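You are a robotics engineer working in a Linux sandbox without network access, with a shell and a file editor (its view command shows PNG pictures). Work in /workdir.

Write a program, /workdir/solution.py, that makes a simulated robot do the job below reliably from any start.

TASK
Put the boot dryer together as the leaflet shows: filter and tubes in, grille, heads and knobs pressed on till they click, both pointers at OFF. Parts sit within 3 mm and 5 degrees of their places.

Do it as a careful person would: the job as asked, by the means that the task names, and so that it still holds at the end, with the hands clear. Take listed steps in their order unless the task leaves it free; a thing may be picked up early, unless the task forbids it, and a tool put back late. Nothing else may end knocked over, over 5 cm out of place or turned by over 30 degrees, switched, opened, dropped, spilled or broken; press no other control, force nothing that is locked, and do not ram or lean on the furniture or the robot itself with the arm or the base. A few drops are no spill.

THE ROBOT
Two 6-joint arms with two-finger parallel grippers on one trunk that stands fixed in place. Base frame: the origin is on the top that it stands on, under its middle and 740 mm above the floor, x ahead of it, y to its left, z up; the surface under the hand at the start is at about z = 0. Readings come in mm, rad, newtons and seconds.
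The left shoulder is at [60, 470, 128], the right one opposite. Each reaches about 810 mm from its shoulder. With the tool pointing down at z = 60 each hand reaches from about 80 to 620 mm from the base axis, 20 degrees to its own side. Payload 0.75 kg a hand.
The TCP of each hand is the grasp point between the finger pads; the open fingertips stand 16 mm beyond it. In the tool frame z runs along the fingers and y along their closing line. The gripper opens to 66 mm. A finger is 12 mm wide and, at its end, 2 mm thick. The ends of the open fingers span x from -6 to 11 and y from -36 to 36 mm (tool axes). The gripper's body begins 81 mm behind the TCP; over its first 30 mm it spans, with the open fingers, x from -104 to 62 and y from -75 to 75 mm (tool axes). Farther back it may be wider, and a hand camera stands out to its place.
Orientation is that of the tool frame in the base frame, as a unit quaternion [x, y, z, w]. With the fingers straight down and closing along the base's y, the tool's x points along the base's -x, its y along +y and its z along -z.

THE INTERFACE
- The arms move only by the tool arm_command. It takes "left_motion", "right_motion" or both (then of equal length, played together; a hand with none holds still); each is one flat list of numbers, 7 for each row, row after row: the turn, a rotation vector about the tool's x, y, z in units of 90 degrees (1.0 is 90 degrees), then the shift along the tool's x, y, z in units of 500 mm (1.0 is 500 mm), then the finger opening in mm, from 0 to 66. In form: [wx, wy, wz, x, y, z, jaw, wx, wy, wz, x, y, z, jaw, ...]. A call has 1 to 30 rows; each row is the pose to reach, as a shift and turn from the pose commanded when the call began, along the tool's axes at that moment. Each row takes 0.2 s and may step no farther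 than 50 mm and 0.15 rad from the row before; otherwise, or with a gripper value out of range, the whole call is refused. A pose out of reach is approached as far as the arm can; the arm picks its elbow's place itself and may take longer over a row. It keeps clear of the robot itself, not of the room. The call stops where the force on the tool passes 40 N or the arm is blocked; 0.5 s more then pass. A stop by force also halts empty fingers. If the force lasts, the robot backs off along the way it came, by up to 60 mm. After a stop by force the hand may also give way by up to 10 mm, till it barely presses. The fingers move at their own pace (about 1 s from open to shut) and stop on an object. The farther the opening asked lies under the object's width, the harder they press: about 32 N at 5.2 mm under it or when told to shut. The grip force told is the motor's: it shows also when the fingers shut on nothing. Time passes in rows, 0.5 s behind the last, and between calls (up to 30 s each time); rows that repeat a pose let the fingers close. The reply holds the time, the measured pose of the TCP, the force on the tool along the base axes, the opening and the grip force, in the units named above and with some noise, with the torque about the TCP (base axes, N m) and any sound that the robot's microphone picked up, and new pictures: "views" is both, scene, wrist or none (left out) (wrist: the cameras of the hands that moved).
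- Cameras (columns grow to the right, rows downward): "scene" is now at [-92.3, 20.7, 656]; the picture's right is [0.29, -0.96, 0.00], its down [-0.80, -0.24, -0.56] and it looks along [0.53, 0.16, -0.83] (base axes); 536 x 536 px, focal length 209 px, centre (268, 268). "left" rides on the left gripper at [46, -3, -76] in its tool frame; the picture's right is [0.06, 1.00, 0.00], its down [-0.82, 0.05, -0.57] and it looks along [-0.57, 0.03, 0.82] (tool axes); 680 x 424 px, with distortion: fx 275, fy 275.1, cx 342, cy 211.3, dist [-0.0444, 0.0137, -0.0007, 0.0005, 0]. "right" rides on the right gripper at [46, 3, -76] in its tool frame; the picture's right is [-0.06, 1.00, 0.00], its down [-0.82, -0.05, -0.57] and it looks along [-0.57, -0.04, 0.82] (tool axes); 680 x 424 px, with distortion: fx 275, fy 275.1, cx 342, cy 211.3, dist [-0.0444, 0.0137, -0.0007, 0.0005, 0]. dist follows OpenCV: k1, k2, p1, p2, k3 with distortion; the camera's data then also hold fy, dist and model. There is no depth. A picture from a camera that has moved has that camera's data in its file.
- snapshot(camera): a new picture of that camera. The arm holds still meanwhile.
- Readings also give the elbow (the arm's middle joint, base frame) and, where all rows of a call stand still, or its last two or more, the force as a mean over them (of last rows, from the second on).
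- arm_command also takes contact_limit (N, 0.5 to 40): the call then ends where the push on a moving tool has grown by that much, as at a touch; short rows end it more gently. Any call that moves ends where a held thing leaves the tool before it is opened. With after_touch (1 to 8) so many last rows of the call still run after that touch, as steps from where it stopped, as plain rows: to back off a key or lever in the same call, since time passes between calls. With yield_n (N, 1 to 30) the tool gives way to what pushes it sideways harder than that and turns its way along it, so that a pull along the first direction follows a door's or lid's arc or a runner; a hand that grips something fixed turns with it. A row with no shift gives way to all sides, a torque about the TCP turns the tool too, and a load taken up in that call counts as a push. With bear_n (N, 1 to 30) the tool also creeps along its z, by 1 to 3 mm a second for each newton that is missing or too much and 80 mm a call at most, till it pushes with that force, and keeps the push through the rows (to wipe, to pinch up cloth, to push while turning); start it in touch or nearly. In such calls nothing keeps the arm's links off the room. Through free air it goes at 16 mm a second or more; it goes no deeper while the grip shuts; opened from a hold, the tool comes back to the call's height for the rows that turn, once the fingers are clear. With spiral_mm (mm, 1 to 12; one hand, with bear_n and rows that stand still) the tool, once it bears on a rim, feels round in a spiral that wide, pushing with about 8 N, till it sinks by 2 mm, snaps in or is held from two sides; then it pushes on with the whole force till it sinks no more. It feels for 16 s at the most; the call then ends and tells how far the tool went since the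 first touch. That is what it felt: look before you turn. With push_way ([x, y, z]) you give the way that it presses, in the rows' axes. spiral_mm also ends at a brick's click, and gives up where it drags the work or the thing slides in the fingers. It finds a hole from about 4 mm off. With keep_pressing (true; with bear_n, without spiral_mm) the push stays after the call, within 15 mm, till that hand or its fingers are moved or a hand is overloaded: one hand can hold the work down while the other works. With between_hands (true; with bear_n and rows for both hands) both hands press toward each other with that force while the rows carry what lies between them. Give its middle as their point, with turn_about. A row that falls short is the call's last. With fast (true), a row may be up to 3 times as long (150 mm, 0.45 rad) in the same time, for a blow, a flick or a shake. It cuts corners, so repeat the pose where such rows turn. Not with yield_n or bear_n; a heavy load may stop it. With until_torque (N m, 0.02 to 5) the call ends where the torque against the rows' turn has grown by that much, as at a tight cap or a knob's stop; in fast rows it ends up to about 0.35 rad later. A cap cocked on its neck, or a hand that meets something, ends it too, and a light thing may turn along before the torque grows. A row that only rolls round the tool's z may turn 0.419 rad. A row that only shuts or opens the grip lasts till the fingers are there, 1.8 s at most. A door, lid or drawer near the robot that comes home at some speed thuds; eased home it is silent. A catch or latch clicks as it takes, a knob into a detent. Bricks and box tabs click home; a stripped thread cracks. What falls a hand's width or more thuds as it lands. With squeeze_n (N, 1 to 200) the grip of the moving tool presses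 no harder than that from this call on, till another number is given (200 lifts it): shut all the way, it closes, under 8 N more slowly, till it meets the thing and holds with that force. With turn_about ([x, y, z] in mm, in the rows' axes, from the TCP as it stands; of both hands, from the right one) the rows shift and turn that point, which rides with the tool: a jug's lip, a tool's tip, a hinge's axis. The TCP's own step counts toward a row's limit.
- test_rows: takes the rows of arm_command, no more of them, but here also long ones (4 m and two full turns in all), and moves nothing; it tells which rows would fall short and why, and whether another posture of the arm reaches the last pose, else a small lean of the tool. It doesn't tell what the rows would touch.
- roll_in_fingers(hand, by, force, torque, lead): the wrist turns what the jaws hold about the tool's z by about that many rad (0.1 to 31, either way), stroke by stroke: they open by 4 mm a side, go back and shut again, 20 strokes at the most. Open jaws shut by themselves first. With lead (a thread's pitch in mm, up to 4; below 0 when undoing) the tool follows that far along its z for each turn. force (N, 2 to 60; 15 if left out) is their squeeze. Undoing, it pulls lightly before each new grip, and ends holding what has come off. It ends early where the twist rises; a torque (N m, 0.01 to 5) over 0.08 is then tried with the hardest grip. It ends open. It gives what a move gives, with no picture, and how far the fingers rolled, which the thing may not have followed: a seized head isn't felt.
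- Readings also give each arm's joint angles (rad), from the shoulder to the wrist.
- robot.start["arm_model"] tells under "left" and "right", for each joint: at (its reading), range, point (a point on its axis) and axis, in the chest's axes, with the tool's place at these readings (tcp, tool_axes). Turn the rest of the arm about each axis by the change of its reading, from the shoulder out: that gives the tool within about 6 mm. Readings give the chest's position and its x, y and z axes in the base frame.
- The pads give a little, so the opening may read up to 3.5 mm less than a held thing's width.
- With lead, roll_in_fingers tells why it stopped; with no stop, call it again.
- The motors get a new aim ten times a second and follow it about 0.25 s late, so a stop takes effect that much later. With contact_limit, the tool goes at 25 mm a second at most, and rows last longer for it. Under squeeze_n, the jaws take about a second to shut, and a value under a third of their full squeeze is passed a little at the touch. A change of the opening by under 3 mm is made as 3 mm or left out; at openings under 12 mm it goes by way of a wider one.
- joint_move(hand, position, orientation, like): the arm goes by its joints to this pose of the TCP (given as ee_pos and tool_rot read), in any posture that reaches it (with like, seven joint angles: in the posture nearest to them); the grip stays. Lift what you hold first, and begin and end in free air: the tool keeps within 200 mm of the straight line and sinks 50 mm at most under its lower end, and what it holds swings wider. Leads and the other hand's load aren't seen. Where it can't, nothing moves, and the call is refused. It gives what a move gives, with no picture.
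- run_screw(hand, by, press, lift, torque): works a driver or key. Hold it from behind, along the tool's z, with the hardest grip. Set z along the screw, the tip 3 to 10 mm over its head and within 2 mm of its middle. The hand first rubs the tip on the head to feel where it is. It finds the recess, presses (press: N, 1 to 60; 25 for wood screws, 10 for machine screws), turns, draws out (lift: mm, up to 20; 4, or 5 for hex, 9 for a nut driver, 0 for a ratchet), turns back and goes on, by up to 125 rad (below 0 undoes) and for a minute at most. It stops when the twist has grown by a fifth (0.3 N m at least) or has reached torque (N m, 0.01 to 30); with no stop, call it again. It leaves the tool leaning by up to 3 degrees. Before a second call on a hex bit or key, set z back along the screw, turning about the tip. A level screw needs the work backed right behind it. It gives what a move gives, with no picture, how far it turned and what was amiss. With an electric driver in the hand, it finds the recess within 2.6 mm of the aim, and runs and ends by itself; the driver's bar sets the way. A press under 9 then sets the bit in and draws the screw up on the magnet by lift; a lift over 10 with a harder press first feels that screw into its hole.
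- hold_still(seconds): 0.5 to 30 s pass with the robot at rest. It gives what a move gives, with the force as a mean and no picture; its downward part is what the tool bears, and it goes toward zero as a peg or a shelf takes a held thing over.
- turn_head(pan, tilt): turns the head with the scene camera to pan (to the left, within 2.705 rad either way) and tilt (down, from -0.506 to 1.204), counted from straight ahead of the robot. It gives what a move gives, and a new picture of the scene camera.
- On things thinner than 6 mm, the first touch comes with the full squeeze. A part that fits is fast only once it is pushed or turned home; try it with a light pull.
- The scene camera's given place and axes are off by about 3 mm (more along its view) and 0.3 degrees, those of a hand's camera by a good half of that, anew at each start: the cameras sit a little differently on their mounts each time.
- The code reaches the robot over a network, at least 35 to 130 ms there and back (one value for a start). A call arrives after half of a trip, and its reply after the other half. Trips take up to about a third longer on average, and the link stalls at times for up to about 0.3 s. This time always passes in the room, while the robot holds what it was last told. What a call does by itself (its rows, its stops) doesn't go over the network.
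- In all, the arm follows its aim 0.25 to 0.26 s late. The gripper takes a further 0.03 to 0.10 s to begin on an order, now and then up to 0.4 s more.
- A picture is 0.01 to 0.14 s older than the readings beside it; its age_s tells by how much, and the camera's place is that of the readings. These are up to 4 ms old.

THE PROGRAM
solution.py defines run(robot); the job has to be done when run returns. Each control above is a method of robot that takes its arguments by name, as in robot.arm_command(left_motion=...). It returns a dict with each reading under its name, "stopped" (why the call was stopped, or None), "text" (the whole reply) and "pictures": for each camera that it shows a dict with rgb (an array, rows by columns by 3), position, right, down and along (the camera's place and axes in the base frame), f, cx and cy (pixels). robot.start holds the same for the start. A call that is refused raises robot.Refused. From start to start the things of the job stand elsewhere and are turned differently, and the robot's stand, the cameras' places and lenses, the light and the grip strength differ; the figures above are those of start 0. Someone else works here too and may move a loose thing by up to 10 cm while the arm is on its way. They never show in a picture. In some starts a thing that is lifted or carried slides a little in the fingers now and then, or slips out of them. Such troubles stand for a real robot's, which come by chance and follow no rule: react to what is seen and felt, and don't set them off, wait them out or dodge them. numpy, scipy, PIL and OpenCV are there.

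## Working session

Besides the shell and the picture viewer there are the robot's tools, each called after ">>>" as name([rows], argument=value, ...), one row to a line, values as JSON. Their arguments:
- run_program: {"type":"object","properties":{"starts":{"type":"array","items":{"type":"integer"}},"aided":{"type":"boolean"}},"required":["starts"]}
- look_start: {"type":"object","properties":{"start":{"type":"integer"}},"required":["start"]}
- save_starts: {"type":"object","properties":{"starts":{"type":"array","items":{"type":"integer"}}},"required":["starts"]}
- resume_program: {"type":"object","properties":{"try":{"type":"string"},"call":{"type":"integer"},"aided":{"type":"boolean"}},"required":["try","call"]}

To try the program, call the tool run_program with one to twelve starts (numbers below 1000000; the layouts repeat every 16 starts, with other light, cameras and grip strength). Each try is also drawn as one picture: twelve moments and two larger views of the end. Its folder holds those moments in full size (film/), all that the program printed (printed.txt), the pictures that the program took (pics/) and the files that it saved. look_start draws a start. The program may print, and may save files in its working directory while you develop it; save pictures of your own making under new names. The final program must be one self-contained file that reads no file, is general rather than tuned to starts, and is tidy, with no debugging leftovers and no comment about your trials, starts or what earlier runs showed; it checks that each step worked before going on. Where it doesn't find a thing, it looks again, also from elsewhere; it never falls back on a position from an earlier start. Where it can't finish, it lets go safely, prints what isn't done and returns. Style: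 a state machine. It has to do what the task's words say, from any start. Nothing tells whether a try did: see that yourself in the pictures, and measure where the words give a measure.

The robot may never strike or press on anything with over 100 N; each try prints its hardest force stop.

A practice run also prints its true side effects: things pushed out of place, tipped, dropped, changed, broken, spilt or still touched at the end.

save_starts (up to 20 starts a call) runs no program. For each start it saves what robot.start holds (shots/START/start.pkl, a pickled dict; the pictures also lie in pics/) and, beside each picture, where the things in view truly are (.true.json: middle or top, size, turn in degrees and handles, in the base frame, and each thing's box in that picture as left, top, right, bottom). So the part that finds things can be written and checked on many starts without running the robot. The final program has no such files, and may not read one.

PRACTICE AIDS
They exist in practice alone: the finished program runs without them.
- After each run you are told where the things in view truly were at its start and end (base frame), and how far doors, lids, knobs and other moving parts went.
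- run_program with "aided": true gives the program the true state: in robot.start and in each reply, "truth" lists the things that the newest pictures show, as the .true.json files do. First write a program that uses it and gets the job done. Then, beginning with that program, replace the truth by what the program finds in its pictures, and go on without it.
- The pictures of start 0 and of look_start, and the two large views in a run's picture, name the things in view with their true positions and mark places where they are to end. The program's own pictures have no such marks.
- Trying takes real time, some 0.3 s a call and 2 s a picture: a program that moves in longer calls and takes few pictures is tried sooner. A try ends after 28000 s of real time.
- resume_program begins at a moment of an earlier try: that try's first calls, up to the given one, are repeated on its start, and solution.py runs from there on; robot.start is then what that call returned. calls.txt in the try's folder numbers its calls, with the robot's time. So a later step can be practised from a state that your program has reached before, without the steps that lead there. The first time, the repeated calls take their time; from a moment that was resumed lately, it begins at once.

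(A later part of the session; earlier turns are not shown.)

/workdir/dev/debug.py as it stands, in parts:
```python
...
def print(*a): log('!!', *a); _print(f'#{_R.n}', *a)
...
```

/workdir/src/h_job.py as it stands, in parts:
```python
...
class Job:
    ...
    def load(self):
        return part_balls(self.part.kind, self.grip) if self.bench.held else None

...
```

```bash
cd /workdir && cat src/g_bench.py dev/debug.py dev/build.sh dev/load.py dev/sub.py dev/sum.sh
```

```text
# ---------------------------------------------------------------- what is on the table

@dataclass(eq=False)
class Step:
    """A part to be put in: its seat on its host, and how far above the seat it first meets the host."""
    kind: Kind
    seat: np.ndarray
    entry: float
    below: "Step" = None
    part: Thing = None
    sits: np.ndarray = None


def leaflet_steps():
    deck = HOUSING.DECK
    glove_tubes = [Step(GLOVE_TUBE, shift(x, 3, deck), 22) for x in (-124, 124)]
    boot_tubes = [Step(BOOT_TUBE, shift(x, 43, deck), 22) for x in (-60, 60)]
    return [Step(FILTER, shift(0, -38, deck), 12), Step(GRILLE, shift(0, -38, deck), 22),
            Step(HEAT_KNOB, shift(-68, -48, deck), 15), Step(TIMER_KNOB, shift(68, -48, deck), 15),
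            *glove_tubes, *boot_tubes,
            *[Step(GLOVE_HEAD, shift(z=94.4), 15.6, tube) for tube in glove_tubes],
            *[Step(BOOT_HEAD, shift(z=149.2), 15.8, tube) for tube in boot_tubes]]


def ball_points(balls):
    balls = np.array(balls, float)
    return (balls[:, None, :3] + balls[:, None, 3:] * unit(grid(*[(-1, 0, 1)] * 3))).reshape(-1, 3)


class Bench:
    """What is known of the things on the table, kept up to date from the pictures."""
    SURE, LIKELY = 1.15, 0.95
    MIDDLE, REACH = (200, 0), 620

    def __init__(self, robot, arms, calibration):
        self.robot, self.arms, self.calibration = robot, arms, calibration
        self.steps = leaflet_steps()
        self.missing = [step.kind for step in self.steps]
        self.things = []
        self.dryer = self.leaflet = self.held = None

    @property
    def loose(self):
        placed_already = [self.dryer, self.leaflet, self.held] + [step.part for step in self.steps]
        return [thing for thing in self.things if thing not in placed_already]

    def host(self, step):
        return step.below.part if step.below else self.dryer

    def goal(self, step):
        return self.host(step).pose @ step.seat

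    def follow_dryer(self):
        for step in self.steps:
            if step.part:
                step.part.pose = self.goal(step) @ step.sits

    def lose(self, part):
        self.things.remove(part)
        self.missing.append(part.kind)
        for step in self.steps:
            if step.part is part:
                step.part = None

    def mask_robot(self, view, looking=None):
        pieces = [circle(0, 0, 56, 0)[:, :3], ball_points([(*POST[1] * share, 21) for share in np.linspace(0, 0.85, 8)])]
        for arm in self.arms:
            x, y, _ = shoulder = arm.kinematics.shoulder
            pieces += [np.vstack([circle(x, y, radius, z)[:, :3] for radius, z in ((118, 0), (118, 14), (80, 120))]),
                       grid([x - 250, x - 60], [y - 70, y + 70], [0, 40])]
            if arm is not looking:
                elbow, wrist, tool = arm.kinematics.frames(arm.kinematics.solve(arm.pose))
                hand = hand_balls(arm.gap)
                hand = np.c_[apply(tool, hand[:, :3]), np.maximum(hand[:, 3], 4) + 8]
                upper, fore = [(*shoulder, 50), (*elbow[:3, 3], 90)], [(*elbow[:3, 3], 55), (*wrist[:3, 3], 55)]
                pieces += [ball_points(balls) for balls in (upper, fore, hand[:10], hand[10:20], hand[20:])]
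        for piece in pieces:
            view.covered |= view.hull(piece)
        return view

    def scene(self):
        return self.mask_robot(View(self.robot.snapshot(camera="scene")["pictures"]["scene"]))

    def dryer_stayed(self, view):
        """False if the picture shows that the dryer isn't where it is thought to be."""
        view.blockers = self.things
        fit = fit_thing(view, self.dryer, spread(3, 3, 0.1, 0.001, 0.001, 0.012))
        return not fit or fit.count < 80 or (fit.matched > 0.55 and np.linalg.norm(fit.twist[:2]) < 7)

    def find_fixtures(self, view):
        """Looks for the dryer and the leaflet where they aren't known or have moved; tells whether both are known."""
        if not self.dryer:
            pose = Finder(view, []).find_dryer(self.MIDDLE, self.REACH, np.arange(0, 360, 8) * DEG)
            if pose is None:
                return False
            self.dryer = Thing(HOUSING, pose)
            self.things.append(self.dryer)
            self.calibration.watch("dryer", self.dryer, spread(1, 1, 0.1, 0.001, 0.001, 0.006))
        elif not self.dryer_stayed(view):
            before = self.dryer.pose
            pose = Finder(view, []).find_dryer(before[:2, 3], 160, heading(before) + np.arange(-48, 49, 8) * DEG)
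            if pose is None:
                return False
            self.dryer.pose = pose
            self.calibration.watch("dryer", self.dryer, spread(2.5, 2.5, 0.1, 0.001, 0.001, 0.012))
            self.follow_dryer()
        if not self.leaflet:
            pose = Finder(view, [self.dryer]).find_leaflet(self.dryer.pose[:2, 3], 400)
            if pose is None:
                return False
            self.leaflet = Thing(LEAFLET, pose)
            self.things.append(self.leaflet)
        return True

    def shows(self, view, part):
        """False if the picture shows that the part isn't where it is thought to be."""
        finder = Finder(view, [thing for thing in self.things if thing is not part])
        core = view.project(apply(part.pose, np.outer(np.linspace(0.25, 0.7, 5) * part.kind.height, UP)))
        free = view.shows(core) & (view.lookup(cv2.dilate(finder.taken, None), core) == 0)
        return (view.lookup(cv2.dilate(finder.maps[part.kind.colour], None), core)[free] > 0.3).all()

    def review(self, view):
        """Counts the parts that have gone from their places as missing."""
        finder = Finder(view, [self.dryer])
        gone = [step for step in self.steps if step.part and step.kind.bore and finder.vacant(self.goal(step))]
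        gone += [step for step in self.steps if step.part and step.below in gone]
        for part in [step.part for step in gone] + [part for part in self.loose if not self.shows(view, part)]:
            self.lose(part)

    def search(self, view, least, centre=MIDDLE, reach=REACH):
        """Looks for the missing parts, and again with what has been found out of the way; tells whether any was found."""
        found = Finder(view, self.things).find_parts(self.missing, centre, reach, least) if self.missing else []
        for part in found:
            self.missing.remove(part.kind)
            self.things.append(part)
        if found:
            self.search(view, least, centre, reach)
        return bool(found)

    def observe(self, arm, view, slot):
        """Corrects the arm's errors and a watched thing's pose by a picture from the hand.

        It tells whether the thing shows in its place, and gives None if too little of that place is in view.
        """
        view.blockers, view.pose = self.things, arm.pose @ arm.mount
        jacobian, expected = self.calibration.expectation(arm, slot)
        fit = fit_thing(view, self.calibration.watched[slot], expected)
        if not fit or fit.count < 40:
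            return None
        if fit.matched < 0.5:
            return False
        self.calibration.update(jacobian, expected, fit)
        view.pose = arm.pose @ arm.mount
        return True



# ================= development wrapper =================
import pickle as _pk, os as _os, time as _time
np.set_printoptions(precision=1, suppress=True, linewidth=200)
_LOG = open('trace.txt', 'w') if __name__ != 'solution' or not _os.path.exists('dev') else None
_print = print
def log(*a): _print(*a, file=_LOG, flush=True)
def print(*a): log('!!', *a); _print(f'#{_R.n}', *a)
class _Rec:
    def __init__(s, robot):
        s._r = robot; s.start = robot.start; s.Refused = robot.Refused; s.log = [('start', {}, s._strip(robot.start))]; s.n = 0; s.truth = robot.start.get('truth'); s.clock = 0
    def _strip(s, r):
        r = dict(r)
        if 'pictures' in r: r['pictures'] = {c: {k: (v if k != 'rgb' else int(np.asarray(v)[::7, ::7].astype(int).sum())) for k, v in p.items()} for c, p in r['pictures'].items()}
        return r
    def __getattr__(s, name):
        def call(**kw):
            r = getattr(s._r, name)(**kw); s.n += 1; s.log.append((name, kw, s._strip(r)))
            s.truth = r.get('truth', s.truth); s.clock = r.get('clock', s.clock)
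            if name != 'snapshot':
                extra = [l for l in r['text'].split('\n') if not l.startswith(('clock', 'left_', 'right_', 'chest', 'head pan', 'left joints allow', 'right joints allow'))]
                if extra or r['stopped']: log(f'   #{s.n} t={s.clock} {name}', {k: v for k, v in kw.items() if 'motion' not in k}, '|', ' / '.join(extra)[:300])
            return r
        return call
_R = None
_fit_thing = fit_thing
def fit_thing(view, thing, covariance):
    f = _fit_thing(view, thing, covariance)
    if f: log(f'   #{_R.n} fit{"" if view.size[0] == 680 else "-scene"} {thing.kind.name}: m={f.matched:.2f} n={f.count} s={f.score:.2f} d={f.twist[:3]} {np.degrees(f.twist[3:])}')
    else: log(f'   #{_R.n} fit {thing.kind.name}: none')
    _R.fits.append((_R.n, thing.kind.name, thing.pose.copy(), covariance, view.pose.copy(), [(o.kind.name, o.pose.copy()) for o in view.blockers if o is not thing], f and dict(vars(f))))
    return f
def _tr(p):
    c = apply(p.pose, (0, 0, p.kind.height / 2)); T = [o for o in (_R.truth or []) if o['name'] == p.kind.name]
    if not T: return ''
    o = min(T, key=lambda o: np.linalg.norm(o['centre'] - c)); return f" truth {o['centre']} yaw {o['yaw']} tilt {o['tilt']}"
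def _desc(p): return f"{p.kind.name}@{apply(p.pose, (0, 0, p.kind.height / 2))} lean {lean(p.pose) / DEG:.0f} yaw {heading(p.pose) / DEG:.1f}"
def _wrap(cls, name, after=None, before=None):
    f = getattr(cls, name)
    def g(self, *a, **k):
        if before: before(self, *a, **k)
        r = f(self, *a, **k)
        if after: after(self, r, *a, **k)
        return r
    g.__name__ = name; setattr(cls, name, g)
def _state(name):
    def before(j):
        log(f'#{_R.n} t={_R.clock} cpu={_time.process_time():.0f} {name.upper()}' + (f' {j.arm.side} {_desc(j.part)} tilt {180 - lean(j.tool) / DEG:.0f} aside={j.aside is not None}' if name == 'approach' else ''))
        _R.states.append((_R.n, name, [(t.kind.name, t.pose.copy()) for t in j.bench.things]))
    _wrap(Job, name, before=before)
for _n in 'stow survey calibrate search choose approach take lift carry align press twist verify tamp put_aside recover give_up'.split(): _state(_n)
_wrap(Finder, 'find_parts', lambda s, r, kinds, c, reach, least: log(f'   #{_R.n} search', [k.name for k in kinds] if len(kinds) < 5 else len(kinds), least, *[f'\n      {_desc(p)} r={p.rating:.2f}{_tr(p)}' for p in r]))
_wrap(Bench, 'lose', lambda s, r, p: log('   lost', _desc(p)))
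_wrap(Arm, 'settle', lambda s, r, pose, point, *a, **k: log('   settled', apply(s.pose, point) - apply(pose, point), np.degrees(to_twist(s.pose @ inverse(pose))[3:]), f'#{_R.n}'))
_wrap(Arm, 'push', lambda s, r, pose, trail, force: log(f'   #{_R.n} push {force:.0f} h={s.pose[2, 3] - _J.over(0)[2, 3]:.1f} off', apply(s.pose, _J.grip[:3, 3])[:2] - apply(pose, _J.grip[:3, 3])[:2], 'F', s.force, 'gap', s.gap))
_wrap(Job, 'look_in_hand', lambda j, r: log('   pads in part', apply(inverse(j.grip), PAD * UP), 'gap', j.arm.gap, _desc(j.part), _tr(j.part)))
_wrap(Job, 'verify', lambda j, r: log('   RESULT', _desc(j.part), 'rel', (inverse(j.bench.goal(j.step)) @ j.part.pose)[:3, 3], r.__name__, f'turn {heading(inverse(j.bench.goal(j.step)) @ j.part.pose) / DEG:.1f}', _tr(j.part)))
def run(robot):
    global _R, _J
    _R = _Rec(robot); _R.fits = []; _R.states = []
    try: _J = Job(_R); _J.run()
    except Exception:
        import traceback; log(traceback.format_exc()); raise
    finally: _pk.dump((_R.log, _R.fits), open('log.pkl', 'wb')); _pk.dump(_R.states, open('states.pkl', 'wb')); _print(f'calls {_R.n} cpu {_time.process_time():.0f}')
#!/bin/bash
# build.sh [dev|final]
cd /workdir
if [ "$1" = final ]; then cat src/*.py > solution.py; else cat src/*.py $2 dev/debug.py > solution.py; fi
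python3 -c "import solution"
import sys, pickle, glob, os, importlib.util, numpy as np, cv2
np.set_printoptions(precision=2, suppress=True, linewidth=200)
def core():
    src = ''.join(open(f).read() for f in sorted(glob.glob('/workdir/src/*.py')))
    open('/tmp/core.py', 'w').write(src)
    spec = importlib.util.spec_from_file_location('core', '/tmp/core.py'); m = importlib.util.module_from_spec(spec); sys.modules['core'] = m; spec.loader.exec_module(m); return m
class Run:
    def __init__(s, name):
        s.dir = glob.glob(f'/workdir/runs/{name}*')[0] if not os.path.isdir(f'/workdir/runs/{name}') else f'/workdir/runs/{name}'
        s.log, s.fits = pickle.load(open(s.dir + '/log.pkl', 'rb')); s.files = {}
        left = {c: sorted(glob.glob(f'{s.dir}/pics/*_{c}.png'), key=lambda f: int(os.path.basename(f).split('_')[0])) for c in ('left', 'right', 'scene')}
        for n, (name, kw, r) in enumerate(s.log):
            for c in r.get('pictures', {}):
                if left[c]: s.files[n, c] = left[c].pop(0)
    def picture(s, n, c=None):
        P = s.log[n][2]['pictures']; c = c or list(P)[0]
        rgb = cv2.imread(s.files[n, c])[..., ::-1]
        assert int(rgb[::7, ::7].astype(int).sum()) == P[c]['rgb'], (n, c, s.files[n, c])
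        return c, {**P[c], 'rgb': rgb}
    def reply(s, n):
        while 'clock' not in s.log[n][2]: n -= 1
        return s.log[n][2]
    def view(s, m, n, pose=None):
        c, p = s.picture(n); v = m.View(p)
        if c != 'scene':
            st = s.log[0][2]; T = m.make_pose(m.Rotation.from_quat(st[c + '_tool_rot']).as_matrix(), st[c + '_ee_pos'])
            v.mount = m.inverse(T) @ m.View(s.picture(0, c)[1]).pose; v.gap = s.reply(n)[c + '_finger_gap']; v.cover_fingers(v.mount, v.gap)
        if pose is not None: v.pose = pose
        return v
import json
def shot(i):
    st = pickle.load(open(f'/workdir/shots/{i}/start.pkl', 'rb')); T = json.load(open(f'/workdir/shots/{i}/pics/000_scene.true.json'))
    return st, (T if isinstance(T, list) else T.get('things', T))
SHOTS = sorted(int(os.path.basename(d)) for d in glob.glob('/workdir/shots/*'))
def sub(f, a, b, n=1):
    f = f if '/' in f else [p for p in __import__('glob').glob('/workdir/src/*.py') if p.split('/')[-1].startswith(f)][0]
    s = open(f).read(); assert s.count(a) >= 1, (f, a); assert n == 0 or s.count(a) == 1, ('many', f, a); open(f, 'w').write(s.replace(a, b))
#!/bin/bash
# sum.sh RUNPREFIX : short summary per start
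for d in /workdir/runs/$1*; do echo "== $(basename $d)"; grep "!!\|lost\|TAMP\|TWIST\|SEARCH\|PUT_ASIDE\|Traceback\|Error\|stopped\|thud\|heard: [^s]" $d/trace.txt | cut -c1-${2:-150} | head -${3:-14}; done
```

```bash
cd /workdir && cat src/h_job.py
```

```text
# ---------------------------------------------------------------- the job

class Job:
    """A state machine: each state is a method that does one stage of the work and returns the next state."""
    SETBACKS = 8
    HARDEST_PUSH = 33.0

    def __init__(self, robot):
        self.robot = robot
        self.calibration = Calibration()
        self.arms = [Arm(robot, side, self.calibration) for side in ("left", "right")]
        self.bench = Bench(robot, self.arms, self.calibration)
        self.planner = Planner(self.arms, self.bench.things)
        self.step = self.part = self.tool = self.grip = self.aside = self.turn = None
        self.setbacks = self.rounds = self.misses = self.unfound = 0
        self.tamped = False

    def run(self):
        state = self.stow
        while state:
            try:
                state = state()
            except (Hindered, self.robot.Refused) as trouble:
                print(f"{state.__name__}: {trouble}")
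                self.setbacks += 1
                if isinstance(trouble, Slipped):
                    self.note_slip()
                if state == self.give_up:
                    break
                state = self.recover if self.setbacks < self.SETBACKS else self.give_up
        undone = [step.kind.name for step in self.bench.steps if not step.part or not self.at_off(step)]
        print("Not done: " + ", ".join(undone) if undone else "The boot dryer is put together.")

    # ------------------------------------------------------------ helpers

    @property
    def load(self):
        return part_balls(self.part.kind, self.grip) if self.bench.held else None

    def go(self, arm, pose):
        load = self.load if arm is self.arm else None
        route = self.planner.route(arm, pose, arm.gap, load, without=(self.bench.held,))
        if route is None:
            raise Hindered(f"no free way for the {arm.side} arm")
        arm.travel(route)

    def park(self, keep=None):
        for arm in self.arms:
            if arm is not keep and not arm.parked:
                self.go(arm, arm.kinematics.forward(arm.rest))
        if self.bench.held:
            self.part.pose = self.arm.pose @ self.grip

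    def back_off(self, arm):
        """Draws the hand back along its fingers and then up, as far as there is room."""
        for move in (lambda pose: pose @ shift(z=-50), lambda pose: moved(pose, 50 * UP)):
            q = arm.kinematics.solve(np.array([arm.pose, move(arm.pose)]))
            room = self.planner.clearance(arm, q, arm.gap, without=(self.bench.held,))
            if arm.kinematics.margin(q[1]) > -0.1 and room[1] > min(room[0] - 2, 10):
                arm.move(move(arm.pose))

    def viewpoint(self, arm, thing, poses, extra=0.0):
        """The one of the tool poses from which the hand camera sees the thing best, or None."""
        cost = self.planner.rate(arm, poses[:, None], arm.gap, load=self.load, without=(self.bench.held,)) + extra
        view = arm.view
        view.covered[:], view.blockers = 0, self.bench.things
        view.cover_fingers(arm.mount, arm.gap)
        for index in np.flatnonzero(cost < np.inf):
            view.pose = poses[index] @ arm.mount
            if self.bench.held:
                self.part.pose = poses[index] @ self.grip
            cost[index] += 600 / (len(Outline(view, thing, thing.pose).pixels) + 10)
        return poses[cost.argmin()] if cost.min() < np.inf else None

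    def look_in_hand(self):
        """Takes a picture and finds how the part sits between the fingers."""
        arm, part = self.arm, self.part
        if arm.gap < 2 * part.kind.radius - 8:
            raise Slipped("the fingers are empty")
        view = arm.look()
        part.pose = arm.pose @ self.grip
        at_pads = inverse(self.grip) @ shift(z=PAD)
        held, slid = [fit_thing(view, part, carried_over(doubt, at_pads))
                      for doubt in (spread(1.5, 1, 1.5, 0.015, 0.04, 0.015), spread(6, 1.5, 6, 0.03, 0.2, 0.03))]
        fit = slid if not held or (slid and slid.score > 1.08 * held.score) else held
        if fit and fit.matched > 0.45:
            part.pose = part.pose @ from_twist(fit.twist)
        if part.kind.pointer:
            self.read_pointer(view, part)
        self.grip = inverse(arm.pose) @ part.pose
        return view

    @staticmethod
    def read_pointer(view, knob):
        """Turns the knob's frame so that its y runs along the pointer."""
        angle = pointer_angle(view, knob)
        if angle is not None:
            knob.pose, knob.aimed = knob.pose @ spin(2, angle - math.pi / 2), True
        return angle is not None

    @staticmethod
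    def at_off(step):
        return not step.kind.pointer or abs(heading(step.sits)) < 2.5 * DEG

    def over(self, height):
        """The tool's pose that holds the part that high over its goal."""
        goal = self.bench.goal(self.step) if self.aside is None else self.aside
        return moved(goal @ self.turn, height * UP) @ inverse(self.grip)

    @property
    def host_slot(self):
        return "part" if self.step.below else "dryer"

    def lower(self, floor, entry, hardest):
        """Lowers the held part, pushing harder where it doesn't sink, till it clicks, reaches the floor or sticks.

        It gives the height at which the part ends. On the rim of the entry, the push stays light.
        """
        arm, force = self.arm, 0.0
        trail = arm.trail_toward(moved(arm.pose, -10 * UP))
        arm.clicked = False
        height = arm.pose[2, 3] - self.over(0)[2, 3]
        for _ in range(40):
            limit = hardest if height < entry - 4 else 7
            if arm.clicked or height < floor + 0.8 or force > limit + 12 or (force > 3 and arm.force[2] > limit):
                break
            arm.push(self.over(max(height - (2 if force else 4), floor - 1)), trail, force)
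            before, height = height, arm.pose[2, 3] - self.over(0)[2, 3]
            force = force + 3.5 if before - height < 0.8 else max(0.0, force - (before - height))
        return height

    def let_go(self):
        """Opens the fingers as wide as there is room, and draws the hand back."""
        arm, part = self.arm, self.part
        arm.relax()
        q = arm.kinematics.solve(np.array([arm.pose, arm.pose @ shift(z=-25)]))
        openings = np.linspace(OPEN, opening_for(part.kind), 3)
        part.pose, self.bench.held = arm.pose @ self.grip, None
        arm.set_jaw(max(openings, key=lambda gap: min(self.planner.clearance(arm, q, gap, without=(part,)).min(), 8)))
        arm.move(arm.pose @ shift(z=-55), step=12)
        arm.set_jaw(OPEN)

    def note_slip(self):
        """Thinks of a part that has left the fingers as fallen into its seat or as missing."""
        part, self.bench.held = self.bench.held, None
        if part and part is not self.step.part:
            goal = self.bench.goal(self.step)
            offset = (self.arm.pose @ self.grip)[:3, 3] - goal[:3, 3]
            if self.aside is None and np.hypot(*offset[:2]) < 5 and offset[2] < self.step.entry + 15:
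                part.pose = goal
            else:
                self.bench.lose(part)

    # ------------------------------------------------------------ states

    def stow(self):
        """Draws both arms up and aside, out of the head camera's view."""
        for arm in self.arms:
            arm.travel([np.r_[arm.q[0], arm.rest[1:]], arm.rest])
        return self.survey

    def survey(self):
        """Finds the dryer, the leaflet and the parts with the head camera."""
        bench = self.bench
        self.park()
        bench.follow_dryer()
        for pan, tilt in ((0.3, 0.9), (-0.3, 0.9), (0.0, 1.1), (None, None)):
            view = bench.scene()
            if bench.find_fixtures(view):
                break
            if pan is None:
                raise Hindered("the dryer or its leaflet isn't to be seen")
            self.robot.turn_head(pan=pan, tilt=tilt)
        bench.review(view)
        bench.search(view, bench.SURE)
        return self.carry if bench.held else self.calibrate

    def calibrate(self):
        """Learns an arm's errors from three looks at the dryer."""
        arm = next((arm for arm in self.arms if not arm.calibrated), None)
        if not arm:
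            return self.search if len(self.bench.missing) > self.unfound else self.choose
        dryer, sightings = self.bench.dryer, 0
        away = dryer.pose[:3, 3] - arm.kinematics.shoulder
        above = shift(*dryer.pose[:2, 3]) @ spin(2, math.atan2(away[1], away[0]))
        self.planner.floor = 165.0 * bool(self.bench.missing)
        for swing, tilt in ((0, 15), (-35, 10), (35, 10)):
            turned = spin(2, swing * DEG) @ spin(1, math.pi - tilt * DEG)
            poses = [above @ shift(*offset) @ turned for offset in grid((-50, -100, -150, -200), (-40, 0, 40), (200, 240))]
            pose = self.viewpoint(arm, dryer, np.array(poses))
            if pose is not None:
                self.go(arm, pose)
                sightings += self.bench.observe(arm, arm.look(), "dryer")
        self.park()
        self.planner.floor = 0.0
        if not sightings or not self.bench.dryer_stayed(self.bench.scene()):
            self.calibration.forget(arm)
            raise Hindered(f"the {arm.side} hand's camera doesn't find the dryer in its place")
        arm.calibrated = True
        return self.calibrate

    def search(self):
        """Looks over the table with the hand cameras for the parts that the head camera doesn't show well."""
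        bench = self.bench
        self.planner.floor = 165.0
        for arm in self.arms:
            x, y, _ = arm.kinematics.shoulder
            for bearing in -np.sign(y) * np.array([35, 70, 105]) * DEG:
                pose = shift(x, y) @ spin(2, bearing) @ shift(230, 0, 240) @ spin(1, math.pi)
                if bench.missing and self.planner.rate(arm, pose[None, None], OPEN)[0] < np.inf:
                    self.go(arm, pose)
                    bench.search(bench.mask_robot(arm.look(), arm), bench.SURE)
            self.park()
        self.planner.floor = 0.0
        bench.search(bench.scene(), bench.LIKELY)
        self.unfound = len(bench.missing)
        return self.choose

    def choose(self):
        """Picks the next step, a part for it and a grasp."""
        bench, planner = self.bench, self.planner
        pending = [step for step in bench.steps if not step.part or not self.at_off(step)]
        if not pending:
            return None
        self.rounds += 1
        if self.rounds > 4 * self.SETBACKS:
            return self.give_up
        self.aside, self.tamped = None, False
        if pending[0].part:
            pairs = [(pending[0].part, pending[0])]
        else:
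            pairs = [(part, step) for step in pending if step.kind is pending[0].kind
                     for part in bench.loose if part.kind is step.kind]
        if not pairs:
            self.unfound = 0
            raise Hindered(f"no {pending[0].kind.name} is to be seen")
        plans = [(planner.grasp(part, self.next_pose(step)), part, step) for part, step in pairs]
        grasp, self.part, self.step = min(plans, key=lambda plan: plan[0].cost if plan[0] else np.inf)
        if not grasp:
            grasp, self.aside, self.part, self.step = self.make_way(pairs)
        self.arm, self.tool = grasp.arm, grasp.tool
        return self.approach

    def next_pose(self, step):
        """Where the step's part goes next: to its seat or, if it is a knob that sits there, some way toward OFF."""
        if step.part:
            return step.part.pose @ spin(2, -np.clip(heading(step.sits), -48 * DEG, 48 * DEG))
        return self.bench.goal(step)

    def make_way(self, pairs):
        """A grasp that puts a part aside: one of the wanted parts, to be gripped anew, or else a neighbour of one."""
        loose = self.bench.loose
        moves = [(part, step, self.bench.goal(step)) for part, step in pairs if part in loose]
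        neighbours = [(thing_distance(apply(other.pose, other.kind.height / 2 * UP), part), other, step)
                      for part, step in pairs for other in loose if other is not part]
        moves += [(other, step, None) for distance, other, step in sorted(neighbours, key=lambda n: n[0]) if distance < 140]
        for part, step, goal in moves:
            plan = self.planner.relay(part, goal)
            if plan:
                return *plan, part, step
        raise Hindered(f"the {pairs[0][0].kind.name} can't be gripped")

    def approach(self):
        """Brings the hand before the part and checks that it is there and how it is turned."""
        arm, part, bench = self.arm, self.part, self.bench
        self.park(keep=arm)
        lying = abs(part.pose[2, 2]) < 0.5
        doubt = spread(0.5, 4, 4, 0.06, 0.01, 0.001) if lying else spread(4, 4, 0.5, 0.005, 0.005, 0.001)
        self.calibration.watch("part", part, doubt)
        self.go(arm, part.pose @ self.tool @ shift(z=-Planner.STANDOFF))
        view, expected, aimed = arm.look(), part.pose, part.aimed
        if not bench.observe(arm, view, "part"):
            if part in bench.loose:
                bench.lose(part)
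            raise Hindered(f"the {part.kind.name} isn't where it was")
        if part.kind.pointer and not lying:
            self.read_pointer(view, part)
        if part.aimed > aimed or np.linalg.norm(to_twist(inverse(expected) @ part.pose)[3:]) > 12 * DEG:
            return self.choose
        return self.take

    def take(self):
        """Closes in on the part and grips it."""
        arm, part = self.arm, self.part
        arm.move(part.pose @ self.tool @ shift(z=-34))
        if not self.bench.observe(arm, arm.look(), "part"):
            raise Hindered(f"the {part.kind.name} isn't where it was")
        pose = part.pose @ self.tool
        arm.settle(pose @ shift(z=-27), PAD * UP, 1.5, tries=2)
        arm.move(pose @ shift(z=-10), step=10)
        arm.settle(pose, PAD * UP, 1.2, tries=3)
        arm.set_jaw(0)
        if abs(arm.gap - (2 * part.kind.radius - 1.5)) > 4:
            raise Hindered(f"the fingers haven't closed on the {part.kind.name}")
        grip = inverse(arm.pose) @ part.pose
        self.grip = from_twist([0, 0, 0, *np.cross(grip[:3, 2], unit(grip[:3, 2] * (1, 0, 1)))]) @ grip
        self.grip[1, 3] = 0
        self.bench.held = part
        return self.twist if part is self.step.part else self.lift

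    def lift(self):
        self.arm.move(moved(self.arm.pose, 45 * UP))
        self.look_in_hand()
        return self.carry if self.aside is None else self.put_aside

    def carry(self):
        """Takes the part to its host and checks that the host is there."""
        arm, step, bench = self.arm, self.step, self.bench
        self.aside, self.misses = None, 0
        self.turn = self.planner.arrival(arm, self.part, bench.goal(step), inverse(self.grip))
        if self.turn is None:
            return self.put_aside
        self.calibration.loosen("dryer", spread(1, 1, 0.01, 1e-4, 1e-4, 0.004))
        if step.below:
            self.calibration.watch("part", step.below.part, spread(2, 2, 1.5, 0.02, 0.02, 0.001))
        entry = self.over(step.entry)
        offsets = grid((-30, 0, 30), (-50, 0, 50), (22, 55))
        facing = spin(2, math.atan2(entry[1, 1], entry[0, 1]) + math.pi / 2)
        poses = np.array([moved(entry, offset) for offset in apply(facing, offsets)])
        pose = self.viewpoint(arm, bench.host(step), poses, np.linalg.norm(offsets, axis=1) / 40)
        self.go(arm, self.over(step.entry + 22) if pose is None else pose)
        view = self.look_in_hand()
        seen = bench.observe(arm, view, self.host_slot)
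        if seen is False:
            self.calibration.loosen(self.host_slot, spread(5, 5, 0.1, 0.001, 0.001, 0.02))
            seen = bench.observe(arm, view, self.host_slot)
        if not (bench.dryer_stayed(bench.scene()) if seen is None else seen):
            raise Hindered(f"the {bench.host(step).kind.name} isn't where it was")
        return self.align

    def align(self):
        """Sets the part right over its entry."""
        arm, entry = self.arm, self.step.entry
        arm.move(self.over(entry + 20))
        arm.move(self.over(entry + 11))
        self.bench.observe(arm, self.look_in_hand(), self.host_slot)
        arm.move(self.over(entry + 6))
        arm.settle(self.over(entry + 3), self.grip[:3, 3], 0.8)
        return self.press

    def press(self):
        """Lowers the part into its seat, and presses it till it clicks if it is of that kind."""
        arm, step, kind = self.arm, self.step, self.part.kind
        fingertips = apply(inverse(self.grip), [(x, 0, 16) for x in (-6, 11)])[:, 2].min()
        floor = max(-3.5, step.entry + 1 - fingertips) if kind.proud else -3.5
        if self.misses == 2:
            self.lower(floor, step.entry, 7)
            arm.play([arm.command] * 3, bear_n=9, spiral_mm=5, push_way=[float(way) for way in -arm.command[2, :3]])
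            arm.relax()
        height = self.lower(floor, step.entry, self.HARDEST_PUSH if kind.clicks else 8)
        if not arm.clicked and (kind.clicks or height > max(floor + 2, 6)):
            arm.relax()
            self.look_in_hand()
            sits = inverse(self.bench.goal(step)) @ self.part.pose
            if sits[2, 3] > 6 or lean(sits) > 4 * DEG or np.hypot(*sits[:2, 3]) > 3:
                self.misses += 1
                if self.misses > 3:
                    raise Hindered(f"the {kind.name} doesn't go in")
                return self.align
        self.let_go()
        return self.verify

    def twist(self):
        """Turns a knob that sits on its shaft toward OFF."""
        arm, knob = self.arm, self.part
        self.look_in_hand()
        goal = self.next_pose(self.step)
        turn = self.planner.arrival(arm, knob, goal, inverse(self.grip))
        goal = goal if turn is None else goal @ turn
        axis, pose = shift(*knob.pose[:3, 3]), arm.pose
        for _ in range(3):
            angle = heading(inverse(knob.pose) @ goal)
            if abs(angle) < 0.8 * DEG:
                break
            count = math.ceil(abs(angle) / (5 * DEG))
            for _ in range(count):
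                pose = axis @ spin(2, angle / count) @ inverse(axis) @ pose
                arm.push(pose, -arm.SAG, 0.0)
            self.look_in_hand()
        self.let_go()
        return self.verify

    def verify(self):
        """Looks whether the part sits in its place."""
        arm, step, part, bench = self.arm, self.step, self.part, self.bench
        view = arm.look()
        bench.observe(arm, view, "dryer")
        part.pose = bench.goal(step) @ spin(2, heading(inverse(bench.goal(step)) @ part.pose))
        self.calibration.watch("part", part, spread(1.5, 1.5, 3, 0.03, 0.03, 0.001))
        seen = bench.observe(arm, view, "part")
        if part.kind.pointer:
            self.read_pointer(view, part)
        sits = inverse(bench.goal(step)) @ part.pose
        centred = seen and np.hypot(*sits[:2, 3]) < 3 and lean(sits) < 5 * DEG
        if part.kind.clicks:
            seated = arm.clicked or part is step.part
        else:
            seated = centred and sits[2, 3] < (2.5 if self.tamped or part.kind.bore else 1.0)
        if centred and not seated and not self.tamped and sits[2, 3] < step.entry - 2:
            return self.tamp
        if not seated:
            if not seen:
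                bench.lose(part)
            raise Hindered(f"the {part.kind.name} doesn't sit in its place")
        if part is not step.part:
            self.setbacks = self.rounds = 0
        step.part, step.sits = part, spin(2, heading(sits))
        return self.survey

    def tamp(self):
        """Pushes a part that stands proud of its seat home, with the fingertips on its top."""
        arm, part = self.arm, self.part
        self.tamped, rotation = True, arm.pose[:3, :3]
        corner = min((rotation @ (x, 0, 16) for x in (-6, 11)), key=lambda corner: corner[2])
        goal = self.bench.goal(self.step)
        self.turn, self.grip = np.eye(4), inverse(make_pose(rotation, apply(goal, part.kind.height * UP) - corner)) @ goal
        proud = part.pose[2, 3] - goal[2, 3]
        arm.set_jaw(2 * part.kind.bore)
        arm.move(self.over(proud + 15))
        arm.settle(self.over(proud + 4), self.grip[:3, 3], 1.5, tries=2)
        self.lower(-3.5, np.inf, self.HARDEST_PUSH if part.kind.clicks else 16)
        arm.relax()
        arm.move(moved(arm.pose, 12 * UP) @ shift(z=-25))
        arm.set_jaw(OPEN)
        return self.verify

    def put_aside(self):
        """Sets the held part down at a free spot of the table."""
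        arm, part = self.arm, self.part
        for rest in ([] if self.aside is None else [self.aside]) + self.planner.rests(part):
            self.aside, self.turn = rest, self.planner.arrival(arm, part, rest, inverse(self.grip))
            if self.turn is not None:
                break
        else:
            raise Hindered(f"there is no place for the {part.kind.name}")
        self.go(arm, self.over(45))
        self.look_in_hand()
        arm.move(self.over(20))
        arm.move(self.over(8))
        self.lower(-3.5, np.inf, 5)
        self.let_go()
        part.pose = self.aside @ self.turn if lean(self.aside) < 1 else self.aside
        part.aimed &= lean(self.aside) < 1
        return self.survey

    def recover(self):
        """Frees the hands after a setback, so that the table can be looked over afresh."""
        self.planner.floor = 0.0
        for arm in self.arms:
            if not arm.parked:
                arm.relax()
                if arm is self.arm and self.bench.held and (arm.clicked or self.part is self.step.part):
                    self.let_go()
                    return self.verify
                if arm is self.arm and self.bench.held:
                    arm.move(moved(arm.pose, 40 * UP))
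                else:
                    arm.set_jaw(OPEN)
                    self.back_off(arm)
        return self.survey

    def give_up(self):
        """Puts down what is held and takes the hands away."""
        if self.bench.held:
            self.put_aside()
        self.park()


def run(robot):
    Job(robot).run()
```

```bash
cd /workdir && ls runs | tail -30 && cat dev/jumps.py && sed -n '/^#2[3-9][0-9] /,/^#30[0-9] /p' runs/014_start26/trace.txt | cut -c1-220 | head -90
```

```text
007_start12
008_start12
010_start0
010_start1
010_start11
010_start13
010_start15
010_start3
010_start4
010_start5
010_start7
010_start8
011_start12
011_start3
012_start3
012_start8
013_start16
013_start17
013_start18
013_start19
013_start20
013_start21
013_start22
013_start23
014_start18
014_start20
014_start21
014_start24
014_start25
014_start26
import sys; sys.path.insert(0,'/workdir/dev')
from load import *
for d in sorted(sum([glob.glob(f'/workdir/runs/{a}*') for a in sys.argv[1:]], [])):
    try: log = pickle.load(open(d + '/log.pkl', 'rb'))[0]
    except Exception: continue
    prev = None
    for n, (call, kw, r) in enumerate(log):
        if 'truth' not in r or 'clock' not in r: continue
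        if prev is not None:
            for name in {o['name'] for o in r['truth']}:
                A = [o for o in prev['truth'] if o['name'] == name]; B = [o for o in r['truth'] if o['name'] == name]
                if len(A) != len(B): continue
                for a in A:
                    if min(np.linalg.norm(np.subtract(a['centre'], b['centre'])) for b in B) < 12: continue
                    b = max(B, key=lambda b: min(np.linalg.norm(np.subtract(x['centre'], b['centre'])) for x in A))
                    hands = [(s, np.linalg.norm(np.subtract(prev[s + '_ee_pos'], a['centre'])), np.linalg.norm(np.subtract(r[s + '_ee_pos'], a['centre'])), prev[s + '_finger_gap'], r[s + '_finger_gap']) for s in ('left', 'right')]
                    h = min(hands, key=lambda h: min(h[1:3]))
                    if h[1] < 75 and h[3] < 60 and name != 'dryer base' and not r['stopped']: continue
                    print(os.path.basename(d), n, f"t={r['clock']}", name, a['centre'], '->', b['centre'], f"tilt {b['tilt']} d={np.linalg.norm(np.subtract(a['centre'], b['centre'])[:2]):.0f} hand {h[0]} {h[1]:.0f}->{h[2]:.0f} gap {h[3]}->{h[4]}", (r['stopped'] or '')[-25:])
        prev = r
#239 t=318.8 cpu=27 VERIFY
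   #240 fit dryer base: m=0.88 n=149 s=0.57 d=[ 0.1 -0.4 -0.3] [-0.   0.  -0.1]
   #240 fit glove tube: m=0.93 n=322 s=0.59 d=[0.  0.1 0.7] [-0.1  0.1  0. ]
   RESULT glove tube@[368.9 214.8 121.7] lean 0 yaw 4.5 rel [-0.1 -0.   0.7] survey turn 95.7  truth [370.0, 212.0, 121.0] yaw -84.0 tilt 0
#240 t=318.8 cpu=27 SURVEY
   #242 fit-scene dryer base: m=0.89 n=380 s=0.49 d=[0.3 1.3 0. ] [-0.   0.  -0.2]
#242 t=323.0 cpu=27 CALIBRATE
#242 t=323.0 cpu=27 CHOOSE
#242 t=323.0 cpu=28 APPROACH left glove tube@[335.2 422.2  55. ] lean 0 yaw 0.0 tilt 20 aside=False
   #244 fit glove tube: m=0.89 n=376 s=0.54 d=[-4.  -3.3  0. ] [0.5 0.8 0.1]
#244 t=329.3 cpu=28 TAKE
   #246 fit glove tube: m=0.89 n=371 s=0.52 d=[-0.6  0.2 -0.3] [ 0.1  0.  -0.1]
   settled [-0.5  0.8  0.2] [-0. -0.  0.] #248
   settled [ 1.   0.4 -0.5] [ 0.2 -0.   0.1] #250
#251 t=336.5 cpu=28 LIFT
   #253 fit glove tube: m=0.86 n=301 s=0.40 d=[-2.5 -0.9  0.3] [-1.4  2.4 -0. ]
   #253 fit glove tube: m=0.85 n=301 s=0.41 d=[-2.6 -0.9  0.3] [-1.4  2.4 -0. ]
   pads in part [-0.5 -1.2 76.8] gap 29.4 glove tube@[334.7 421.  100. ] lean 3 yaw -0.1  truth [334.0, 416.0, 100.0] yaw -91.0 tilt 3
#253 t=337.9 cpu=29 CARRY
   #256 fit glove tube: m=0.88 n=317 s=0.43 d=[ 1.7  3.6 -5.7] [ 2.4 -1.5  0.1]
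   #256 fit glove tube: m=0.89 n=317 s=0.46 d=[ 1.7  3.6 -5.7] [ 2.4 -1.5  0.1]
   pads in part [-0.  -1.3 82.7] gap 29.3 glove tube@[305.  -37.7 157.3] lean 3 yaw -175.1  truth [304.0, -40.0, 156.0] yaw 91.0 tilt 2
   #256 fit dryer base: m=0.98 n=210 s=0.62 d=[ 0.2 -0.2  0.8] [ 0.1 -0.1  0.1]
#256 t=349.1 cpu=30 ALIGN
   #259 fit glove tube: m=0.90 n=318 s=0.50 d=[ 0.   0.  -0.1] [-0. -0.  0.]
   #259 fit glove tube: m=0.89 n=318 s=0.50 d=[-0.   0.  -0.1] [-0. -0.  0.]
   pads in part [-0.  -1.4 82.7] gap 29.3 glove tube@[362.4 -33.  149.5] lean 1 yaw -175.3  truth [362.0, -36.0, 149.0] yaw 91.0 tilt 1
   #259 fit dryer base: m=0.97 n=113 s=0.48 d=[0.1 0.6 0.1] [ 0.1  0.  -0.2]
   settled [ 0.3 -0.7  0.4] [-0.1 -0.1 -0. ] #261
#261 t=355.0 cpu=31 PRESS
   #262 push 0 h=21.8 off [-0.2 -0.2] F [ 4.  -8.3  2.2] gap 29.3
   #263 push 0 h=21.2 off [ 0.2 -0.5] F [ 5.2 -9.2  2.9] gap 29.3
   #264 push 4 h=22.3 off [-0.6  1.4] F [ 1.  -2.8 -0.2] gap 29.3
   #265 push 7 h=22.1 off [-1.   2.5] F [-0.7  1.7  0.6] gap 29.3
   #266 push 10 h=21.3 off [-0.6  2.5] F [ 2.8 -5.4  5.4] gap 29.3
   #267 push 14 h=13.0 off [-3.6  5.8] F [ 2.4 -4.1  1.7] gap 29.3
   #268 push 6 h=7.8 off [-2.5  4.7] F [ 2.  -4.1  5. ] gap 29.3
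   #269 push 1 h=4.9 off [-1.6  3.1] F [ 3.5 -6.5  2.1] gap 29.3
   #270 push 0 h=3.9 off [-1.   2.1] F [ 1.9 -5.3  2.3] gap 29.3
   #271 push 0 h=3.8 off [-0.8  1.9] F [ 2.5 -4.7  2.7] gap 29.3
   #272 push 4 h=3.8 off [-0.8  1.9] F [ 0.5 -2.7 -2.1] gap 29.3
   #273 push 7 h=3.7 off [-1.1  1.8] F [ 1.1  0.2 -1.5] gap 29.3
   #274 push 10 h=3.3 off [-0.9  2.2] F [-0.9  3.2  1. ] gap 29.3
   #275 push 14 h=3.1 off [-1.2  2.1] F [ 1.8 -1.4  5.8] gap 29.3
   #276 push 18 h=2.7 off [-1.1  2. ] F [ 3.5 -4.2 10.5] gap 29.3
#280 t=376.2 cpu=31 VERIFY
   #281 fit dryer base: m=0.86 n=121 s=0.45 d=[-2.7 -1.3  0.7] [-0.1  0.4  0.1]
   #281 fit glove tube: m=0.93 n=314 s=0.56 d=[ 0.3 -0.1  1. ] [ 0.7 -0.1 -0. ]
   RESULT glove tube@[363.  -32.1 121.9] lean 1 yaw -174.6 rel [-0.  -0.3  1. ] survey turn -83.3  truth [362.0, -34.0, 121.0] yaw 95.0 tilt 0
#281 t=376.2 cpu=32 SURVEY
   #283 fit-scene dryer base: m=0.86 n=340 s=0.48 d=[-1.2  0.6  0. ] [ 0.  0. -0.]
   lost glove tube@[368.6 215.1 121. ] lean 0 yaw 4.5
   #283 search ['glove tube'] 1.15 
      glove tube@[497.   71.1  15.5] lean 90 yaw -57.0 r=1.25 truth [431.0, 61.0, 81.0] yaw 33.0 tilt 90
#283 t=383.1 cpu=33 CALIBRATE
#283 t=383.1 cpu=33 CHOOSE
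!! choose: the glove tube can't be gripped
#283 t=383.1 cpu=33 RECOVER
#283 t=383.1 cpu=33 SURVEY
   #284 fit-scene dryer base: m=0.86 n=388 s=0.48 d=[-1.4  0.7  0. ] [-0.   0.  -0.1]
#284 t=383.1 cpu=34 CALIBRATE
#284 t=383.1 cpu=34 CHOOSE
!! choose: the glove tube can't be gripped
#284 t=383.1 cpu=34 RECOVER
#284 t=383.1 cpu=34 SURVEY
   #285 fit-scene dryer base: m=0.85 n=388 s=0.49 d=[-1.3  0.7  0. ] [-0.   0.  -0.1]
#285 t=383.1 cpu=35 CALIBRATE
#285 t=383.1 cpu=35 CHOOSE
!! choose: the glove tube can't be gripped
#285 t=383.1 cpu=35 RECOVER
#285 t=383.1 cpu=35 SURVEY
   #286 fit-scene dryer base: m=0.86 n=388 s=0.49 d=[-1.4  0.7  0. ] [-0.   0.  -0.1]
#286 t=383.1 cpu=36 CALIBRATE
#286 t=383.1 cpu=36 CHOOSE
!! choose: the glove tube can't be gripped
#286 t=383.1 cpu=36 RECOVER
#286 t=383.1 cpu=36 SURVEY
   #287 fit-scene dryer base: m=0.86 n=388 s=0.49 d=[-1.3  0.7  0. ] [-0.   0.  -0.1]
#287 t=383.1 cpu=36 CALIBRATE
#287 t=383.1 cpu=36 CHOOSE
!! choose: the glove tube can't be gripped
#287 t=383.1 cpu=37 RECOVER
#287 t=383.1 cpu=37 SURVEY
   #288 fit-scene dryer base: m=0.86 n=388 s=0.50 d=[-1.4  0.6  0. ] [-0.   0.  -0.1]
#288 t=383.1 cpu=37 CALIBRATE
#288 t=383.1 cpu=37 CHOOSE
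!! choose: the glove tube can't be gripped
#288 t=383.1 cpu=38 RECOVER
#288 t=383.1 cpu=38 SURVEY
   #289 fit-scene dryer base: m=0.87 n=388 s=0.49 d=[-1.4  0.7  0. ] [-0.   0.  -0.1]
```

```bash
cd /workdir && cat > /tmp/a.py <<'E'
import sys; sys.path.insert(0,'/workdir/dev')
from load import *
for name, lo, hi in (('014_start26', 270, 284), ('012_start8', 316, 331)):
    log = pickle.load(open(f'/workdir/runs/{name}/log.pkl', 'rb'))[0]
    print(name)
    for n in range(lo, hi):
        call, kw, r = log[n]
        T = r.get('truth', [])
        print(n, call, r.get('clock'), r.get('left_finger_gap'), r.get('right_finger_gap'), [ (o['name'][:6], o['centre'], o['tilt']) for o in T if 'tube' in o['name'] and o['centre'][2] > 70 or 'base' in o['name']], [l for l in r['text'].split('\n') if 'heard' in l])
E
python3 /tmp/a.py; cat runs/014_start26/calls.txt | sed -n 272,284p | cut -c1-200; ls runs/014_start26 runs/014_start26/film
```

```text
014_start26
270 arm_command 364.2 29.3 65.7 [('dryer ', [361.0, 88.0, 44.0], 0), ('boot t', [287.0, 490.0, 83.0], 0), ('boot t', [431.0, 310.0, 83.0], 0), ('glove ', [362.0, -34.0, 124.0], 3), ('glove ', [370.0, 212.0, 121.0], 0)] []
271 arm_command 365.2 29.3 65.7 [('dryer ', [361.0, 88.0, 44.0], 0), ('boot t', [287.0, 490.0, 83.0], 0), ('boot t', [431.0, 310.0, 83.0], 0), ('glove ', [362.0, -34.0, 124.0], 3), ('glove ', [370.0, 212.0, 121.0], 0)] []
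272 arm_command 366.1 29.3 65.7 [('dryer ', [361.0, 88.0, 44.0], 0), ('boot t', [287.0, 490.0, 83.0], 0), ('boot t', [431.0, 310.0, 83.0], 0), ('glove ', [362.0, -34.0, 124.0], 3), ('glove ', [370.0, 212.0, 121.0], 0)] []
273 arm_command 367.3 29.3 65.7 [('dryer ', [361.0, 88.0, 44.0], 0), ('boot t', [287.0, 490.0, 83.0], 0), ('boot t', [431.0, 310.0, 83.0], 0), ('glove ', [362.0, -34.0, 124.0], 3), ('glove ', [370.0, 212.0, 121.0], 0)] []
274 arm_command 368.5 29.3 65.7 [('dryer ', [361.0, 88.0, 44.0], 0), ('boot t', [287.0, 490.0, 83.0], 0), ('boot t', [431.0, 310.0, 83.0], 0), ('glove ', [362.0, -34.0, 124.0], 3), ('glove ', [370.0, 212.0, 121.0], 0)] []
275 arm_command 369.6 29.3 65.7 [('dryer ', [361.0, 88.0, 44.0], 0), ('boot t', [287.0, 490.0, 83.0], 0), ('boot t', [431.0, 310.0, 83.0], 0), ('glove ', [362.0, -34.0, 123.0], 3), ('glove ', [370.0, 212.0, 121.0], 0)] []
276 arm_command 370.8 29.3 65.7 [('dryer ', [361.0, 88.0, 44.0], 0), ('boot t', [287.0, 490.0, 83.0], 0), ('boot t', [431.0, 310.0, 83.0], 0), ('glove ', [362.0, -34.0, 123.0], 3), ('glove ', [370.0, 212.0, 121.0], 0)] []
277 arm_command 372.4 29.3 65.7 [('dryer ', [361.0, 88.0, 44.0], 0), ('boot t', [287.0, 490.0, 83.0], 0), ('boot t', [431.0, 310.0, 83.0], 0), ('glove ', [362.0, -34.0, 124.0], 3), ('glove ', [370.0, 212.0, 121.0], 0)] []
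278 arm_command 373.5 65.9 65.7 [('dryer ', [360.0, 90.0, 44.0], 0), ('boot t', [287.0, 490.0, 83.0], 0), ('boot t', [431.0, 310.0, 83.0], 0), ('glove ', [362.0, -34.0, 121.0], 0), ('glove ', [430.0, 61.0, 82.0], 90)] []
279 arm_command 375.5 65.9 65.7 [('dryer ', [360.0, 90.0, 44.0], 0), ('boot t', [287.0, 490.0, 83.0], 0), ('boot t', [431.0, 310.0, 83.0], 0), ('glove ', [362.0, -34.0, 121.0], 0), ('glove ', [431.0, 61.0, 81.0], 90)] []
280 arm_command 376.2 65.9 65.7 [('dryer ', [360.0, 90.0, 44.0], 0), ('boot t', [287.0, 490.0, 83.0], 0), ('boot t', [431.0, 310.0, 83.0], 0), ('glove ', [362.0, -34.0, 121.0], 0), ('glove ', [431.0, 61.0, 81.0], 90)] []
281 snapshot None None None [('dryer ', [360.0, 90.0, 44.0], 0), ('boot t', [287.0, 490.0, 83.0], 0), ('boot t', [431.0, 310.0, 83.0], 0), ('glove ', [362.0, -34.0, 121.0], 0), ('glove ', [431.0, 61.0, 81.0], 90)] []
282 arm_command 383.1 65.9 65.7 [('dryer ', [360.0, 90.0, 44.0], 0), ('boot t', [287.0, 490.0, 83.0], 0), ('boot t', [431.0, 310.0, 83.0], 0), ('glove ', [362.0, -34.0, 121.0], 0), ('glove ', [431.0, 61.0, 81.0], 90)] []
283 snapshot None None None [('dryer ', [360.0, 90.0, 44.0], 0), ('boot t', [287.0, 490.0, 83.0], 0), ('boot t', [431.0, 310.0, 83.0], 0), ('glove ', [362.0, -34.0, 121.0], 0), ('glove ', [431.0, 61.0, 81.0], 90)] []
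012_start8
316 arm_command 419.7 38.6 66.1 [('dryer ', [372.0, 100.0, 44.0], 0), ('boot t', [408.0, 166.0, 173.0], 0), ('glove ', [394.0, -23.0, 121.0], 0), ('glove ', [361.0, 223.0, 121.0], 0)] []
317 arm_command 420.8 38.6 66.1 [('dryer ', [372.0, 100.0, 44.0], 0), ('boot t', [406.0, 165.0, 170.0], 0), ('glove ', [394.0, -23.0, 121.0], 0), ('glove ', [361.0, 223.0, 121.0], 0)] []
318 arm_command 421.8 38.6 66.1 [('dryer ', [372.0, 100.0, 44.0], 0), ('boot t', [407.0, 165.0, 169.0], 1), ('glove ', [394.0, -23.0, 121.0], 0), ('glove ', [361.0, 223.0, 121.0], 0)] []
319 arm_command 422.9 38.6 66.1 [('dryer ', [372.0, 100.0, 44.0], 0), ('boot t', [407.0, 165.0, 169.0], 1), ('glove ', [394.0, -23.0, 121.0], 0), ('glove ', [361.0, 223.0, 121.0], 0)] []
320 arm_command 423.9 38.6 66.1 [('dryer ', [372.0, 100.0, 44.0], 0), ('boot t', [408.0, 166.0, 167.0], 1), ('glove ', [394.0, -23.0, 121.0], 0), ('glove ', [361.0, 223.0, 121.0], 0)] []
321 arm_command 424.9 38.6 66.1 [('dryer ', [372.0, 100.0, 44.0], 0), ('boot t', [407.0, 166.0, 167.0], 1), ('glove ', [394.0, -23.0, 121.0], 0), ('glove ', [361.0, 223.0, 121.0], 0)] []
322 arm_command 426.0 38.6 66.1 [('dryer ', [372.0, 100.0, 44.0], 0), ('boot t', [407.0, 166.0, 166.0], 1), ('glove ', [394.0, -23.0, 121.0], 0), ('glove ', [361.0, 223.0, 121.0], 0)] []
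323 arm_command 427.0 38.6 66.1 [('dryer ', [372.0, 100.0, 44.0], 0), ('boot t', [407.0, 166.0, 166.0], 1), ('glove ', [394.0, -23.0, 121.0], 0), ('glove ', [361.0, 223.0, 121.0], 0)] []
324 arm_command 428.0 38.6 66.1 [('dryer ', [372.0, 100.0, 44.0], 0), ('boot t', [407.0, 166.0, 166.0], 1), ('glove ', [394.0, -23.0, 121.0], 0), ('glove ', [361.0, 223.0, 121.0], 0)] []
325 arm_command 429.3 65.5 66.1 [('dryer ', [372.0, 100.0, 44.0], 0), ('boot t', [408.0, 166.0, 149.0], 1), ('glove ', [393.0, -22.0, 121.0], 0)] []
326 arm_command 431.3 65.5 66.1 [('dryer ', [371.0, 98.0, 44.0], 0), ('boot t', [407.0, 164.0, 149.0], 0), ('glove ', [393.0, -23.0, 121.0], 0)] []
327 arm_command 432.1 65.5 66.1 [('dryer ', [371.0, 98.0, 44.0], 0), ('boot t', [407.0, 164.0, 149.0], 0), ('glove ', [393.0, -23.0, 121.0], 0)] []
328 snapshot None None None [('dryer ', [371.0, 98.0, 44.0], 0), ('boot t', [407.0, 164.0, 149.0], 0), ('glove ', [393.0, -23.0, 121.0], 0)] []
329 snapshot None None None [('dryer ', [371.0, 98.0, 44.0], 0), ('boot t', [407.0, 164.0, 149.0], 0), ('glove ', [393.0, -23.0, 121.0], 0)] []
330 arm_command 439.6 65.5 66.1 [('dryer ', [371.0, 98.0, 44.0], 0), ('boot t', [407.0, 164.0, 149.0], 0), ('glove ', [393.0, -23.0, 121.0], 0)] []
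272 366.1 s arm_command
273 367.3 s arm_command
274 368.5 s arm_command
275 369.6 s arm_command
276 370.8 s arm_command
277 372.4 s arm_command
278 373.5 s arm_command
279 375.5 s arm_command
280 376.2 s arm_command
281 376.3 s snapshot
282 383.1 s arm_command
283 383.2 s snapshot
284 384.9 s snapshot
runs/014_start26:
calls.txt
film
film.png
log.pkl
pics
printed.txt
solution.py
states.pkl
trace.txt

runs/014_start26/film:
00_0s.png
01_36s.png
02_54s.png
03_91s.png
04_123s.png
05_162s.png
06_202s.png
07_257s.png
08_346s.png
09_387s.png
10_389s.png
11_390s.png
```

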